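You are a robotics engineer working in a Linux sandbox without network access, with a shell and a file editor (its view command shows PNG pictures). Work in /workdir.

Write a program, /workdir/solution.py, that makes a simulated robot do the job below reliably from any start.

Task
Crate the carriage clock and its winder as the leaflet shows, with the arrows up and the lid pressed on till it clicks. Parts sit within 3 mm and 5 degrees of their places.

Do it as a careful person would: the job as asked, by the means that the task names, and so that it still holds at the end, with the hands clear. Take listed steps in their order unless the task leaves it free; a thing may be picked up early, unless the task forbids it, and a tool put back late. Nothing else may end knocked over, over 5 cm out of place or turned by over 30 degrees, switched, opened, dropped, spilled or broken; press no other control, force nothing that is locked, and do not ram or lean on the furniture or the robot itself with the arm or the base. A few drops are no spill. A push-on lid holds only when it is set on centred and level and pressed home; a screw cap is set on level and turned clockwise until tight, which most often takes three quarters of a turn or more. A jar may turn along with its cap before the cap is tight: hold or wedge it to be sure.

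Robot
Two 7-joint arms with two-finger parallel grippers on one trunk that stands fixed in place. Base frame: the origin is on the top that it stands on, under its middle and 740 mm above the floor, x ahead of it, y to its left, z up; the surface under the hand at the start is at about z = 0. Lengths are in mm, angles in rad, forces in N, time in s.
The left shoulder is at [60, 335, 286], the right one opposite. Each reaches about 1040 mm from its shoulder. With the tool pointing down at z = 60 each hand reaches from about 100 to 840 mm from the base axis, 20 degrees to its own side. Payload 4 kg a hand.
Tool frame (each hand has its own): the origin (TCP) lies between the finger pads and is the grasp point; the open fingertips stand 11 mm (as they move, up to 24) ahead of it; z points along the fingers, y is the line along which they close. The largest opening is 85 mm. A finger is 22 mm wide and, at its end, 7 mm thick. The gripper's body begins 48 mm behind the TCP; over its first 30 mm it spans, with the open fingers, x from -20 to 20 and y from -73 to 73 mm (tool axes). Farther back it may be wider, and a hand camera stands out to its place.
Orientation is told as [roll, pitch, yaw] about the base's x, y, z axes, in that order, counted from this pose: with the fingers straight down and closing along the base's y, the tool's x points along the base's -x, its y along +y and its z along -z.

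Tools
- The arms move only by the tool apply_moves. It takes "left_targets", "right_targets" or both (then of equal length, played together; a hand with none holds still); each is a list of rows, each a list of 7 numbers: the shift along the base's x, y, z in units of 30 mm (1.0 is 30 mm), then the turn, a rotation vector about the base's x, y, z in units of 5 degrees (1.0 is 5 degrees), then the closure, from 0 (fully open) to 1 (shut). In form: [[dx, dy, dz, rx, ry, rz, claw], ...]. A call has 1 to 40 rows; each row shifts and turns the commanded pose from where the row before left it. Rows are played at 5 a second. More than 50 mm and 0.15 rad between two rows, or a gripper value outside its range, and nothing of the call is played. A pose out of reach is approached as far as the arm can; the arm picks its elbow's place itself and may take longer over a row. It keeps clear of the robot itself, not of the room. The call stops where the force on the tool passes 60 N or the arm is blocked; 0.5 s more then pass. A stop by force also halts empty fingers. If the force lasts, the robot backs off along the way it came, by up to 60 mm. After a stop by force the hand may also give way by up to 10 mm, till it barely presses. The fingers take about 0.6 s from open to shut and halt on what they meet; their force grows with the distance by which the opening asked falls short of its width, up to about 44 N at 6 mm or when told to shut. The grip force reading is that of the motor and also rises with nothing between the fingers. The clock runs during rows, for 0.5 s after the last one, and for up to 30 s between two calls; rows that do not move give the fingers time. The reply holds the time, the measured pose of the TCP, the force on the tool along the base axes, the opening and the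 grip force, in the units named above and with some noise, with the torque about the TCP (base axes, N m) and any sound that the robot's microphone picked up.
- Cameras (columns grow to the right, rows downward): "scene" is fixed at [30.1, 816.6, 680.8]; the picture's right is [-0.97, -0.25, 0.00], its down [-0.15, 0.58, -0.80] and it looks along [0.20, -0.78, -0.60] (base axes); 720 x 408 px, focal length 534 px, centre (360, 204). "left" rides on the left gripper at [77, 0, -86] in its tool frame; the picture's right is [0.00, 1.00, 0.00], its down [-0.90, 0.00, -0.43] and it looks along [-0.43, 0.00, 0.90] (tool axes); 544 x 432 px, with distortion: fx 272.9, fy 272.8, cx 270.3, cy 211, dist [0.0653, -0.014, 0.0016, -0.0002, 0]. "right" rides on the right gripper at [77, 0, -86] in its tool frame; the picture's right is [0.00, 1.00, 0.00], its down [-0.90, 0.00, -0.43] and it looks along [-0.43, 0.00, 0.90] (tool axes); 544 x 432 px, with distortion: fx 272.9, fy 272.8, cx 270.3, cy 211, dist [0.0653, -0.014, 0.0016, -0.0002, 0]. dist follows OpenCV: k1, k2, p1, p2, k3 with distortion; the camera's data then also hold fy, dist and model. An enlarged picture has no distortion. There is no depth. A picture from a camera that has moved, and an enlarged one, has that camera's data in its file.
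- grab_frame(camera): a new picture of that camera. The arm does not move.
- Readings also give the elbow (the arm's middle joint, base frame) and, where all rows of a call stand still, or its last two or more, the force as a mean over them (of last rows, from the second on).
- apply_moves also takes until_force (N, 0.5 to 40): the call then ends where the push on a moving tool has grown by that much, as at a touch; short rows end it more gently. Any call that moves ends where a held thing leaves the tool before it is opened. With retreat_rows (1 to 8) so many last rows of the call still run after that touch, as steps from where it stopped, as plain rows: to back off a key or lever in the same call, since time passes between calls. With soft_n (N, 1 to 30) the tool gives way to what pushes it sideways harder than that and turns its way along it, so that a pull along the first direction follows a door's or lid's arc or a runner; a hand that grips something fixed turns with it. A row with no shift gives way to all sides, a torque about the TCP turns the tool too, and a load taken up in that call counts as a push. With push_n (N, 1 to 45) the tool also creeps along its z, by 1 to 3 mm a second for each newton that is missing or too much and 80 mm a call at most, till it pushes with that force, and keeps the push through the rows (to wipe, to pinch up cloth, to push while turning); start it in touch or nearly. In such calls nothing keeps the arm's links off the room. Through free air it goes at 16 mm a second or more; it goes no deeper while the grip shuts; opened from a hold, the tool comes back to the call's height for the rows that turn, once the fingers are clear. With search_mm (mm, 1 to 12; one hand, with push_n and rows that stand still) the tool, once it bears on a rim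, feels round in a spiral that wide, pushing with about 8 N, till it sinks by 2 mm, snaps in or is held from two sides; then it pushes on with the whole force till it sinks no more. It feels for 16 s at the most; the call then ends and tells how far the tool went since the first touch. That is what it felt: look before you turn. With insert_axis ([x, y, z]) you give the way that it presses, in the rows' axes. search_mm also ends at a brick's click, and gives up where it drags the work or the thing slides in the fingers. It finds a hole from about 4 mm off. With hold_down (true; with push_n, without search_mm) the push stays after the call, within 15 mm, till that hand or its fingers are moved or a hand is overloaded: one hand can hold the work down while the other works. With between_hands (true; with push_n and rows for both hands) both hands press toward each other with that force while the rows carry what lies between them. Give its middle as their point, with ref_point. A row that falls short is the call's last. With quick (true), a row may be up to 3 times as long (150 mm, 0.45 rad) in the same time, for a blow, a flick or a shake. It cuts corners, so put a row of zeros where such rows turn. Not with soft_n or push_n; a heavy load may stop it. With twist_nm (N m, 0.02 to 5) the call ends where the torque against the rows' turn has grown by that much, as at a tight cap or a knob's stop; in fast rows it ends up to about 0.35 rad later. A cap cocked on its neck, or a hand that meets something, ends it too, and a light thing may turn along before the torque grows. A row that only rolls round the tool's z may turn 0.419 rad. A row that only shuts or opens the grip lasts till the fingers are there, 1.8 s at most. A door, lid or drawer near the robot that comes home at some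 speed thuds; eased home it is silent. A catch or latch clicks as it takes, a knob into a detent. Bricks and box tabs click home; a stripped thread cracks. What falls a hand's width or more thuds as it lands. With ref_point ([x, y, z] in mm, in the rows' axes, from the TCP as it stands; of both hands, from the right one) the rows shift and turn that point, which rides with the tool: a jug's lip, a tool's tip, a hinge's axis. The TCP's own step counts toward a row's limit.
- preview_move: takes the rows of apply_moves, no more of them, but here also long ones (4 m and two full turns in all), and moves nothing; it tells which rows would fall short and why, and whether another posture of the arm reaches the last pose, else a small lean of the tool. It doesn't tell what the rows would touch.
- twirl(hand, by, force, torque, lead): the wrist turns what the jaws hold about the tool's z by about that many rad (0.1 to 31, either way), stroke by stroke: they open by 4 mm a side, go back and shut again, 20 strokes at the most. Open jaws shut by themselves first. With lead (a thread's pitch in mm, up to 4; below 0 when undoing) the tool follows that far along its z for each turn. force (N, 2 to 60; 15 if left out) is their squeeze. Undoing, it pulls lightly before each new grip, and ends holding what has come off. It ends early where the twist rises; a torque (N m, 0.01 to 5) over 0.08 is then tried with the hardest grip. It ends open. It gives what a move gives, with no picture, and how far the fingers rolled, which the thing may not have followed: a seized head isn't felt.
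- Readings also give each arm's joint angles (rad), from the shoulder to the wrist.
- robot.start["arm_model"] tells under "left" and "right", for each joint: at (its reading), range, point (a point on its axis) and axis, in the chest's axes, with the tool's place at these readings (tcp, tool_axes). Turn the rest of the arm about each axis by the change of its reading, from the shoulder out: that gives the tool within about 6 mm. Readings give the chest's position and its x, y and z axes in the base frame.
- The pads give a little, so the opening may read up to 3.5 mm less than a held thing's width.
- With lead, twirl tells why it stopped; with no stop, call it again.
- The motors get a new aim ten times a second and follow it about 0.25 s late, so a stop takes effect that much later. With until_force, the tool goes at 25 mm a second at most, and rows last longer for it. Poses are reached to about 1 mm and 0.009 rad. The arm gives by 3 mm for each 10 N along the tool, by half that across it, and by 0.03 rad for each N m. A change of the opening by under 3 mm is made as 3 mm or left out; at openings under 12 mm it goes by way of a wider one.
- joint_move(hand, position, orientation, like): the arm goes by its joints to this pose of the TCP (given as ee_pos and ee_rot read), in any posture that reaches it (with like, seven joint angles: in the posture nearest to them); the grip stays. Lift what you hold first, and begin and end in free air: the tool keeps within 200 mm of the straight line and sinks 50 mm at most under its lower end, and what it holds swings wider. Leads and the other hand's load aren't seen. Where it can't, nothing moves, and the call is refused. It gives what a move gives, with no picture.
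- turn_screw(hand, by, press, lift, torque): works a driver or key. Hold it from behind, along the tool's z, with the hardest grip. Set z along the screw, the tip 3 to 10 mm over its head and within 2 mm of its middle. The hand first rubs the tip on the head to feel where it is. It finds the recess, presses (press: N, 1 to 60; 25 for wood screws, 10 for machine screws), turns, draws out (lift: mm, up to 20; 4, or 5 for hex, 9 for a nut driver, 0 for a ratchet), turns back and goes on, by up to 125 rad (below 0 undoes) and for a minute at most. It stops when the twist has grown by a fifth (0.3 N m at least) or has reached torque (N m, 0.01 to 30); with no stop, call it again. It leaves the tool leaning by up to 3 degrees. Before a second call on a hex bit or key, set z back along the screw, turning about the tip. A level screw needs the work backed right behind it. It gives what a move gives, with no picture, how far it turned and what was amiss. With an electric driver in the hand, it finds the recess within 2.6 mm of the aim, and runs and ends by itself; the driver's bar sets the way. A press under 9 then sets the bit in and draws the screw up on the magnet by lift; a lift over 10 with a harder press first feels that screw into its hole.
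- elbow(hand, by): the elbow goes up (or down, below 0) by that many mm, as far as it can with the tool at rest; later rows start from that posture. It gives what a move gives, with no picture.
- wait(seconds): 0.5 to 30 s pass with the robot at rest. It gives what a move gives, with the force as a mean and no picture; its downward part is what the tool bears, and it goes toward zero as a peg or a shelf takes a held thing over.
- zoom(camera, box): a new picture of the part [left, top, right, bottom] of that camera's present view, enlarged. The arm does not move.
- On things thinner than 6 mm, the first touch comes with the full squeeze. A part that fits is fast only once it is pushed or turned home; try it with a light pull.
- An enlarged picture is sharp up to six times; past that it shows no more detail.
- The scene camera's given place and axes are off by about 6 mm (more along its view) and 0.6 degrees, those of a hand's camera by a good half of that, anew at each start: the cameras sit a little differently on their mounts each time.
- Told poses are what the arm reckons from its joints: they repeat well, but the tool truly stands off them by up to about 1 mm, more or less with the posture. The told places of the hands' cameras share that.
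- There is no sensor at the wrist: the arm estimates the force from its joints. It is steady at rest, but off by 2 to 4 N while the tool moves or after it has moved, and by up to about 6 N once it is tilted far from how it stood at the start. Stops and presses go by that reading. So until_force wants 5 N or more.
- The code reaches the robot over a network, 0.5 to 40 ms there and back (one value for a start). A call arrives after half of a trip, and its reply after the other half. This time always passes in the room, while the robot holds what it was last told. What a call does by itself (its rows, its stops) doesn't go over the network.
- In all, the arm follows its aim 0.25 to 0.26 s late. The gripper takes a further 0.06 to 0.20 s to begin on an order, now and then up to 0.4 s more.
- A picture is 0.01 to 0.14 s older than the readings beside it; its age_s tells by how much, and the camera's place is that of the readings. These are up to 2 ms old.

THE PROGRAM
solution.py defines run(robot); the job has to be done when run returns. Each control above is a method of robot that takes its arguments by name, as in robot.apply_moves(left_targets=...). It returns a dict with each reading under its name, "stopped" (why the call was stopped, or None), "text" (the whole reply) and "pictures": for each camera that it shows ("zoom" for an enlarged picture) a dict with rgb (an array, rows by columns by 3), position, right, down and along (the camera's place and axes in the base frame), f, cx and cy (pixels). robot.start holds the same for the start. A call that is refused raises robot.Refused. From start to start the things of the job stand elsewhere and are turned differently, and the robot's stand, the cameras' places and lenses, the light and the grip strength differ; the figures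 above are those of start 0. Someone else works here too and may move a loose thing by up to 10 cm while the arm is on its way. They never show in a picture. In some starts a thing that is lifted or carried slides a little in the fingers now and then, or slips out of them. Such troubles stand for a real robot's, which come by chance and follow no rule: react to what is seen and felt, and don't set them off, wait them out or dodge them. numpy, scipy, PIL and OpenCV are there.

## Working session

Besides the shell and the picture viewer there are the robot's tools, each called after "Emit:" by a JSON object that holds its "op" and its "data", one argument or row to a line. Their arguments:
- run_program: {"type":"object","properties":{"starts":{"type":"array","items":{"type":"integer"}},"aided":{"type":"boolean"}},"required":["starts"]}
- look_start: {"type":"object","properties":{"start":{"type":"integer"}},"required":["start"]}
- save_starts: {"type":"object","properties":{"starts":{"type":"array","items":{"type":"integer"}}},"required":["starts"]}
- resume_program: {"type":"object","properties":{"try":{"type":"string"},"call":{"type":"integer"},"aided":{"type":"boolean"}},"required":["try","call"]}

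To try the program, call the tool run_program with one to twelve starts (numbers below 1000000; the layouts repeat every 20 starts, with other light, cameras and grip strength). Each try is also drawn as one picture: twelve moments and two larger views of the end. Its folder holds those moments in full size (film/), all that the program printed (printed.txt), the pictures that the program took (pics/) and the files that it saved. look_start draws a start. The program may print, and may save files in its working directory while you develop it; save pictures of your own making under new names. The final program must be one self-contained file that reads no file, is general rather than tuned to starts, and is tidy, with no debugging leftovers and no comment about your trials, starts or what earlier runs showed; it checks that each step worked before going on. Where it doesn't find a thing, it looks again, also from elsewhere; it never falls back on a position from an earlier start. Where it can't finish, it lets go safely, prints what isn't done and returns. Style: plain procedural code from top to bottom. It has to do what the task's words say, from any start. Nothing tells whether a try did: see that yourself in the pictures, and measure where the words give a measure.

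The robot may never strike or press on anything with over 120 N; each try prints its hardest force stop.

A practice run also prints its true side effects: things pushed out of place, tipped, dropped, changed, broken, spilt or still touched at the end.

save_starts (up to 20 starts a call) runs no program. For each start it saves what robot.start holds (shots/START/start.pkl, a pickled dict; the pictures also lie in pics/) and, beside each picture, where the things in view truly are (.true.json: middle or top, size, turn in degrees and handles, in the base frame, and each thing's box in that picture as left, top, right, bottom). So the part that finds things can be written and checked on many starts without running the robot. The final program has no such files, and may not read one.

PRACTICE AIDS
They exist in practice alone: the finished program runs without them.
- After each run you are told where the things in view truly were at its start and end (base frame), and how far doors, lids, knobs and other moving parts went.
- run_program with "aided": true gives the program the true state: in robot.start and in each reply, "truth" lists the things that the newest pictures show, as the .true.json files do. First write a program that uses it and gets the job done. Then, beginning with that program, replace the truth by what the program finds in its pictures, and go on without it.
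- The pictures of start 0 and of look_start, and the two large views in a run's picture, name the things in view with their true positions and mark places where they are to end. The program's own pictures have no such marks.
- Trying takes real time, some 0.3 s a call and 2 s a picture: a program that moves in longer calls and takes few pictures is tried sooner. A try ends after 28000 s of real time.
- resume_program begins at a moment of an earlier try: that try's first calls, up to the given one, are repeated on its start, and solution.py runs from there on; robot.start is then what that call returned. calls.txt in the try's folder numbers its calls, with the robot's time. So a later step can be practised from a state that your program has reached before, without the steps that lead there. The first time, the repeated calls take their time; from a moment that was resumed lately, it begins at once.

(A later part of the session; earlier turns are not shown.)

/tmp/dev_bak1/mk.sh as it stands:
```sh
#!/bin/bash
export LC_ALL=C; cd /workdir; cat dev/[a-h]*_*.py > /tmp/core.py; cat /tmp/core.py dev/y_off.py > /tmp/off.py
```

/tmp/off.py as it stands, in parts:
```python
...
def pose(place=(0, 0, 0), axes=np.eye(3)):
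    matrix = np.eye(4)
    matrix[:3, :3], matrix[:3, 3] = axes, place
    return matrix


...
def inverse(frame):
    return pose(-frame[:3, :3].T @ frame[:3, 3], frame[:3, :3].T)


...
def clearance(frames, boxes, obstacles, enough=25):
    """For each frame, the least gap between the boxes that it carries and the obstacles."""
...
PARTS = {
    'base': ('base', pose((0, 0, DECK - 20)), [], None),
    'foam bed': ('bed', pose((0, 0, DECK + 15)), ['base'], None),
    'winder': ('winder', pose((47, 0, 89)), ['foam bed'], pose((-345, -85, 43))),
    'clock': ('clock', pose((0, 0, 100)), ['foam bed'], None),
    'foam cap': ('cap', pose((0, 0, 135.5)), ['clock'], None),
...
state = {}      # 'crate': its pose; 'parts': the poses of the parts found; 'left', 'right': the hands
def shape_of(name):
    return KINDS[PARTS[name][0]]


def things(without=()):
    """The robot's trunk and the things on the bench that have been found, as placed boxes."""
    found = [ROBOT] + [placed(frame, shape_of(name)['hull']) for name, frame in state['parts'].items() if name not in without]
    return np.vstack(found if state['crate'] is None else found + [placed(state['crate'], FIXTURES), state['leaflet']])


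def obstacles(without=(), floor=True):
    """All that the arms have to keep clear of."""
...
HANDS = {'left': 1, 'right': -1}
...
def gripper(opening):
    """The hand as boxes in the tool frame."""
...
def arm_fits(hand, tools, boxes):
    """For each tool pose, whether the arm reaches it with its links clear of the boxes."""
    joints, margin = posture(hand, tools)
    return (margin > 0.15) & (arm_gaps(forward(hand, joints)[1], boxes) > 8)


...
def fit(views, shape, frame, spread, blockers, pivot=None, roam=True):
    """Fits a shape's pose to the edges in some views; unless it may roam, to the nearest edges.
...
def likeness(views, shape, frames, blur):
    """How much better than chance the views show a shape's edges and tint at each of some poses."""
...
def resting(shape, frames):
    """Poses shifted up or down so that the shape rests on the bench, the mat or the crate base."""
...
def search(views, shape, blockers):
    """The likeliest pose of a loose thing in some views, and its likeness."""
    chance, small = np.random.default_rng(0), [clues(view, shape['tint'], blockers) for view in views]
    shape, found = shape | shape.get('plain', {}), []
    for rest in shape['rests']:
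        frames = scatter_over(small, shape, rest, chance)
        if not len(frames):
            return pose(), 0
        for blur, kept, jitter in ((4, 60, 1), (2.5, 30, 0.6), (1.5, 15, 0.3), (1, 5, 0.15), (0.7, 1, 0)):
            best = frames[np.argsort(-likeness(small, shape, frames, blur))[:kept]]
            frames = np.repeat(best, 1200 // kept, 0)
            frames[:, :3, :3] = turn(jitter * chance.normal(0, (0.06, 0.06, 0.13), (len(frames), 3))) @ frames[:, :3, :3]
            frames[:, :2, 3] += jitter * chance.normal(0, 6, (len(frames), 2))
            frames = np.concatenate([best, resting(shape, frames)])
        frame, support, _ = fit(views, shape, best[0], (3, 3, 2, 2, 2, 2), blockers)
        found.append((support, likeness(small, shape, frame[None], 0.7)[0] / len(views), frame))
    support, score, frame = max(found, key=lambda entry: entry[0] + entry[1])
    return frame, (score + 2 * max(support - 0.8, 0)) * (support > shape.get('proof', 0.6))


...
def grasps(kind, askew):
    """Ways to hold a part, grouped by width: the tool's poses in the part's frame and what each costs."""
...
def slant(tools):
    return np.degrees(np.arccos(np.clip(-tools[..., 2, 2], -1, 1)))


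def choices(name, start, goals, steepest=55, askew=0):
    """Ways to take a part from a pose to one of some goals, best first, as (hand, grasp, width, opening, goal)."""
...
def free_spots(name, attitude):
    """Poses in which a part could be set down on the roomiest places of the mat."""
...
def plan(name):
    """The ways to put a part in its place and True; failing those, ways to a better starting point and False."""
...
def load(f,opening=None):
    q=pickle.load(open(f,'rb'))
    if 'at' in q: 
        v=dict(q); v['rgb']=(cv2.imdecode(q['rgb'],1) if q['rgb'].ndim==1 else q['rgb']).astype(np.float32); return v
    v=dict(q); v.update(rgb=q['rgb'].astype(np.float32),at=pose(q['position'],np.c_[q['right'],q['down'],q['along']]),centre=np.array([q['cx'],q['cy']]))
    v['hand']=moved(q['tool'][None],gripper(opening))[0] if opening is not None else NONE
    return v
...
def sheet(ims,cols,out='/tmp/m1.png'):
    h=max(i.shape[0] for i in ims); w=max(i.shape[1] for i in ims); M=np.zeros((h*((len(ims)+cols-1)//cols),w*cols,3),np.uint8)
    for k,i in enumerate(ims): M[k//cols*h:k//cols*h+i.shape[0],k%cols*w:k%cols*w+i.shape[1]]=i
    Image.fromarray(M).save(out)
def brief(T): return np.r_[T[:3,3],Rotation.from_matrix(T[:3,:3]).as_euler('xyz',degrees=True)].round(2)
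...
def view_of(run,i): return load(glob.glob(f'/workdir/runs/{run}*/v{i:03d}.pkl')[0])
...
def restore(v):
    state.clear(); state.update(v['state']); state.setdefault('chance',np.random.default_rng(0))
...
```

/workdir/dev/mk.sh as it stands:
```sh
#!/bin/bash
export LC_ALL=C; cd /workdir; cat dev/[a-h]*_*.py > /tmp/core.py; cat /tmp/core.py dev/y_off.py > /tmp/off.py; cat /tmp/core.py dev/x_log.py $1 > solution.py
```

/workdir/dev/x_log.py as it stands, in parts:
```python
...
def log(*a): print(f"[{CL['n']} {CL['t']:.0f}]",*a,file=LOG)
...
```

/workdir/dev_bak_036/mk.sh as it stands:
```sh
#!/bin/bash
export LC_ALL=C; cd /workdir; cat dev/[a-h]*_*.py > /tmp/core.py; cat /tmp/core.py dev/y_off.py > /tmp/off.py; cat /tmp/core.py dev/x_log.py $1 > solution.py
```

```bash
cd /workdir && python - <<'E'
def sub(f,a,b):
    s=open(f).read(); assert s.count(a)==1,(f,a,s.count(a)); open(f,'w').write(s.replace(a,b))
sub('dev/ef_find.py',"""        frame, support, _ = fit(views, shape, best[0], (3, 3, 2, 2, 2, 2), blockers)
        found.append((support, likeness(small, shape, frame[None], 0.7)[0] / len(views), frame))
    support, score, frame = max(found, key=lambda entry: entry[0] + entry[1])
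    return frame, (score + 2 * max(support - 0.8, 0)) * (support > shape.get('proof', 0.6))
""","""        frame, support, count = fit(views, shape, best[0], (3, 3, 2, 2, 2, 2), blockers)
        found.append((support, likeness(small, shape, frame[None], 0.7)[0] / len(views), count, frame))
    support, score, count, frame = max(found, key=lambda entry: entry[0] + entry[1])
    frame[2, 3] += np.clip(resting(shape, frame[None])[0, 2, 3] - frame[2, 3] - 0.5, 0, 2)
    return frame, (score + max(support - 0.6, 0) * min(count / 300, 1)) * (support > shape.get('proof', 0.6))
""")
E
bash dev/mk.sh; cat > /tmp/t2.py <<'E'
exec(open('/tmp/off.py').read())
for run,ids,name in (('038_start105',(35,36),'winder'),('038_start104',(48,49),'winder')):
    V=[view_of(run,i) for i in ids]; restore(V[-1])
    f,s=search(V,shape_of(name),things([name])); state['parts'][name]=start=f; print(s,brief(inverse(state['crate'])@f),len(plan(name)[0]))
    world, around = obstacles([name]), obstacles([name], floor=False)
    goals=state['crate'] @ PARTS[name][1] @ np.array(shape_of(name)['alike'])
    level = pose(axes=Rotation.align_vectors([Z], [np.eye(3)[1] * np.sign(f[2, 1])])[0].as_matrix())
    spots = free_spots(name, level); print('ways',[len(choices(name, spot, goals)) for spot in spots], spots[0][2,3])
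    for w,tools,c in grasps(PARTS[name][0],0):
        keep = (slant(start @ tools) < 58)&(clearance(start@tools,gripper(w),world)>-1)
        for t in tools[keep]:
            print(t[:3,3].round(1),'slant',slant(start@t).round(),'fits',[int(arm_fits(h,(start@t)[None],world)[0]) for h in HANDS],'cl',clearance((start@t)[None],gripper(w),world).round(1),clearance((start@t)[None],gripper(w+8),around).round(1),'put',slant(spots[0]@t).round(),clearance(spots@t,gripper(w+8),world).max().round(1))
E
python /tmp/t2.py | cut -c1-200 | head -50
```

```text
0.5000637657832407 [-344.97  -61.53   28.41  117.66   -0.41  170.72] 0
ways [0, 0, 0, 0, 0, 0, 0, 0, 0, 0, 0, 0, 0, 0, 0, 0, 1, 3, 0, 1, 0, 0, 0, 0] 17.500000000000007
[ 0.  18.3  6.2] slant 17.0 fits [0, 0] cl [0.9] [15.9] put 45.0 -2.9
[ 0.  20.7  9.2] slant 2.0 fits [0, 0] cl [3.3] [17.8] put 30.0 -2.1
[ 0.  20.7  9.2] slant 2.0 fits [0, 0] cl [3.3] [17.8] put 30.0 -2.1
[ 0.  22.1 12.7] slant 13.0 fits [0, 0] cl [1.5] [7.2] put 15.0 -0.4
[ 0.  22.1 12.7] slant 13.0 fits [0, 0] cl [1.5] [16.1] put 15.0 -0.4
[ 0.  22.6 16.5] slant 28.0 fits [0, 0] cl [-0.3] [14.8] put 0.0 2.1
[ 0.  23.3  6.2] slant 17.0 fits [0, 0] cl [5.3] [19.4] put 45.0 2.1
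[ 0.  25.7  9.2] slant 2.0 fits [0, 0] cl [7.7] [20.3] put 30.0 2.9
[ 0.  25.7  9.2] slant 2.0 fits [0, 0] cl [7.7] [20.3] put 30.0 2.9
0.5785075776835482 [-181.68  -38.96   17.13   89.07    2.77  108.57] 0
ways [0, 0, 0, 0, 0, 0, 0, 0, 0, 0, 0, 0, 0, 0, 0, 0, 0, 3, 0, 0, 0, 0, 0, 0] 17.500000000000007
[ 0.  22.6 16.5] slant 3.0 fits [1, 1] cl [0.3] [16.5] put 0.0 2.1
[ 0.  22.6 16.5] slant 3.0 fits [1, 1] cl [0.3] [16.5] put 0.0 2.1
[ 0.  23.3  6.2] slant 46.0 fits [0, 0] cl [0.6] [10.8] put 45.0 2.1
[ 0.  23.3  6.2] slant 46.0 fits [0, 0] cl [0.6] [2.1] put 45.0 2.1
[ 0.  25.7  9.2] slant 31.0 fits [0, 0] cl [1.2] [15.9] put 30.0 2.9
[ 0.  25.7  9.2] slant 31.0 fits [0, 0] cl [1.2] [15.9] put 30.0 2.9
[ 0.  25.7 23.8] slant 29.0 fits [1, 1] cl [1.4] [12.8] put 30.0 2.9
```

```bash
cd /workdir && python - <<'E'
import json,glob,collections
c=collections.Counter()
for f in glob.glob('shots/*/pics/*.true.json'):
    for t in json.load(open(f))['things']:
        if 'panel' in t['name'] or 'post' in t['name'] or 'winder' in t['name']: c[t['name'],round(t.get('tilt',0)),round(t['yaw'])]+=1
print(c)
E
cat > /tmp/t1.py <<'E'
exec(open('/tmp/off.py').read())
import re
ims=[]
for d in sorted(glob.glob('runs/036*'))+sorted(glob.glob('runs/035*'))[:4]:
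    t=open(d+'/log.txt').read(); run=d.split('/')[1]
    i=int(re.search(r'see_site v\[(\d+)',t[t.index('plan lid'):]).group(1)) if 'plan lid' in t else None
    if i: ims.append(cv2.resize(np.clip(view_of(run,i)['rgb'],0,255).astype(np.uint8),(340,270)))
sheet(ims,4)
E
python /tmp/t1.py
```

```text
Counter({('corner post', 0, -90): 240, ('long panel', 0, -90): 120, ('short panel', 0, -90): 120, ('clock winder', 0, -90): 57})
```

View /tmp/m1.png

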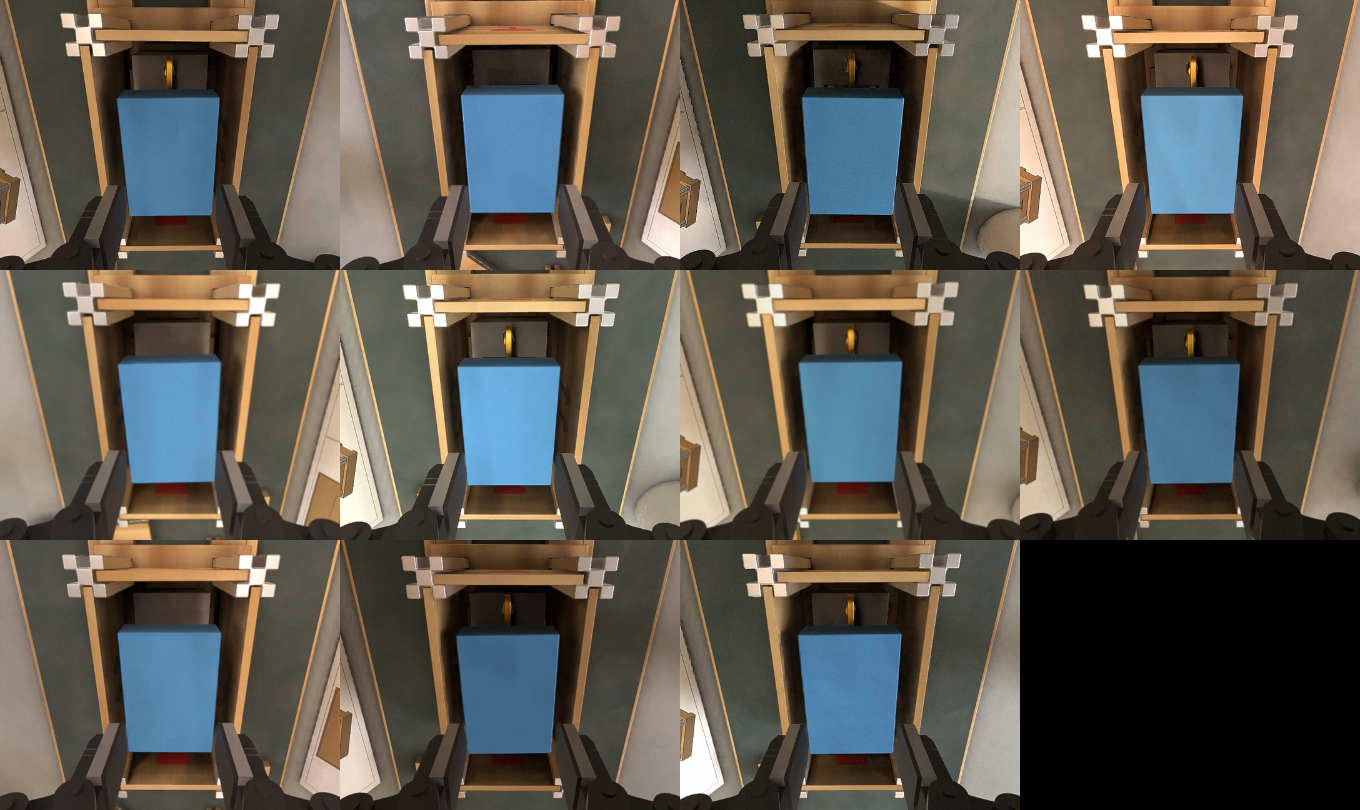

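```bash
cd /workdir && awk 'length>120 {print FILENAME":"FNR": "length}' dev/[a-h]*_*.py | tr '\n' ' '; python -m pyflakes /tmp/core.py 2>&1 | head; python - <<'E'
import ast,re
s=open('/tmp/core.py').read(); t=ast.parse(s)
for n in t.body:
    if isinstance(n,ast.FunctionDef):
        c=len(re.findall(r'\b'+n.name+r'\b',s))
        if c<2: print('unused',n.name)
        if not ast.get_docstring(n): print('nodoc',n.name,end='; ')
    elif isinstance(n,ast.Assign):
        for x in ast.walk(n.targets[0]):
            if isinstance(x,ast.Name) and len(re.findall(r'\b'+x.id+r'\b',s))<2: print('unused',x.id)
E
```

```text
dev/b_geom.py:79: 121 dev/c_parts.py:36: 127 dev/c_parts.py:63: 138 dev/c_parts.py:64: 129 dev/c_parts.py:73: 125 dev/c_parts.py:92: 130 dev/c_parts.py:93: 128 dev/c_parts.py:94: 125 dev/c_parts.py:95: 127 dev/c_parts.py:101: 121 dev/c_parts.py:102: 132 dev/c_parts.py:104: 129 dev/c_parts.py:110: 122 dev/c_parts.py:128: 129 dev/c_parts.py:131: 121 dev/c_parts.py:132: 122 dev/c_parts.py:137: 132 dev/c_parts.py:149: 130 dev/c_parts.py:160: 126 dev/d_arm.py:110: 128 dev/d_arm.py:133: 122 dev/e_edges.py:27: 121 dev/e_edges.py:113: 130 dev/ef_find.py:39: 134 dev/ef_find.py:89: 121 dev/f_look.py:24: 125 dev/f_look.py:34: 128 dev/f_look.py:40: 127 dev/f_look.py:58: 122 dev/f_look.py:103: 123 dev/f_look.py:104: 126 dev/f_look.py:136: 126 dev/f_look.py:154: 122 dev/f_look.py:180: 127 dev/f_look.py:217: 122 dev/g_plan.py:12: 121 dev/g_plan.py:17: 121 dev/g_plan.py:38: 126 dev/g_plan.py:42: 125 dev/g_plan.py:52: 130 dev/g_plan.py:54: 137 dev/g_plan.py:62: 122 dev/h_work.py:5: 127 dev/h_work.py:17: 122 dev/h_work.py:21: 127 dev/h_work.py:41: 124 dev/h_work.py:183: 133 dev/h_work.py:186: 127 dev/h_work.py:191: 125 dev/h_work.py:196: 121 dev/h_work.py:218: 123 
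python3.13: No module named pyflakes
nodoc pose; nodoc turn; nodoc spin; nodoc inverse; nodoc carry; nodoc unit; unused tilt_of
nodoc tilt_of; nodoc yaw_of; nodoc box; nodoc span; nodoc rounded; nodoc within; nodoc model; nodoc block; nodoc shape_of; nodoc other; nodoc set_fingers; nodoc raised; nodoc backed; nodoc surroundings; nodoc in_picture; nodoc has_tint; nodoc rays_of; nodoc camera_of; nodoc corners_of; nodoc set_crate; nodoc begin; nodoc slant; unused run
nodoc run; 
```

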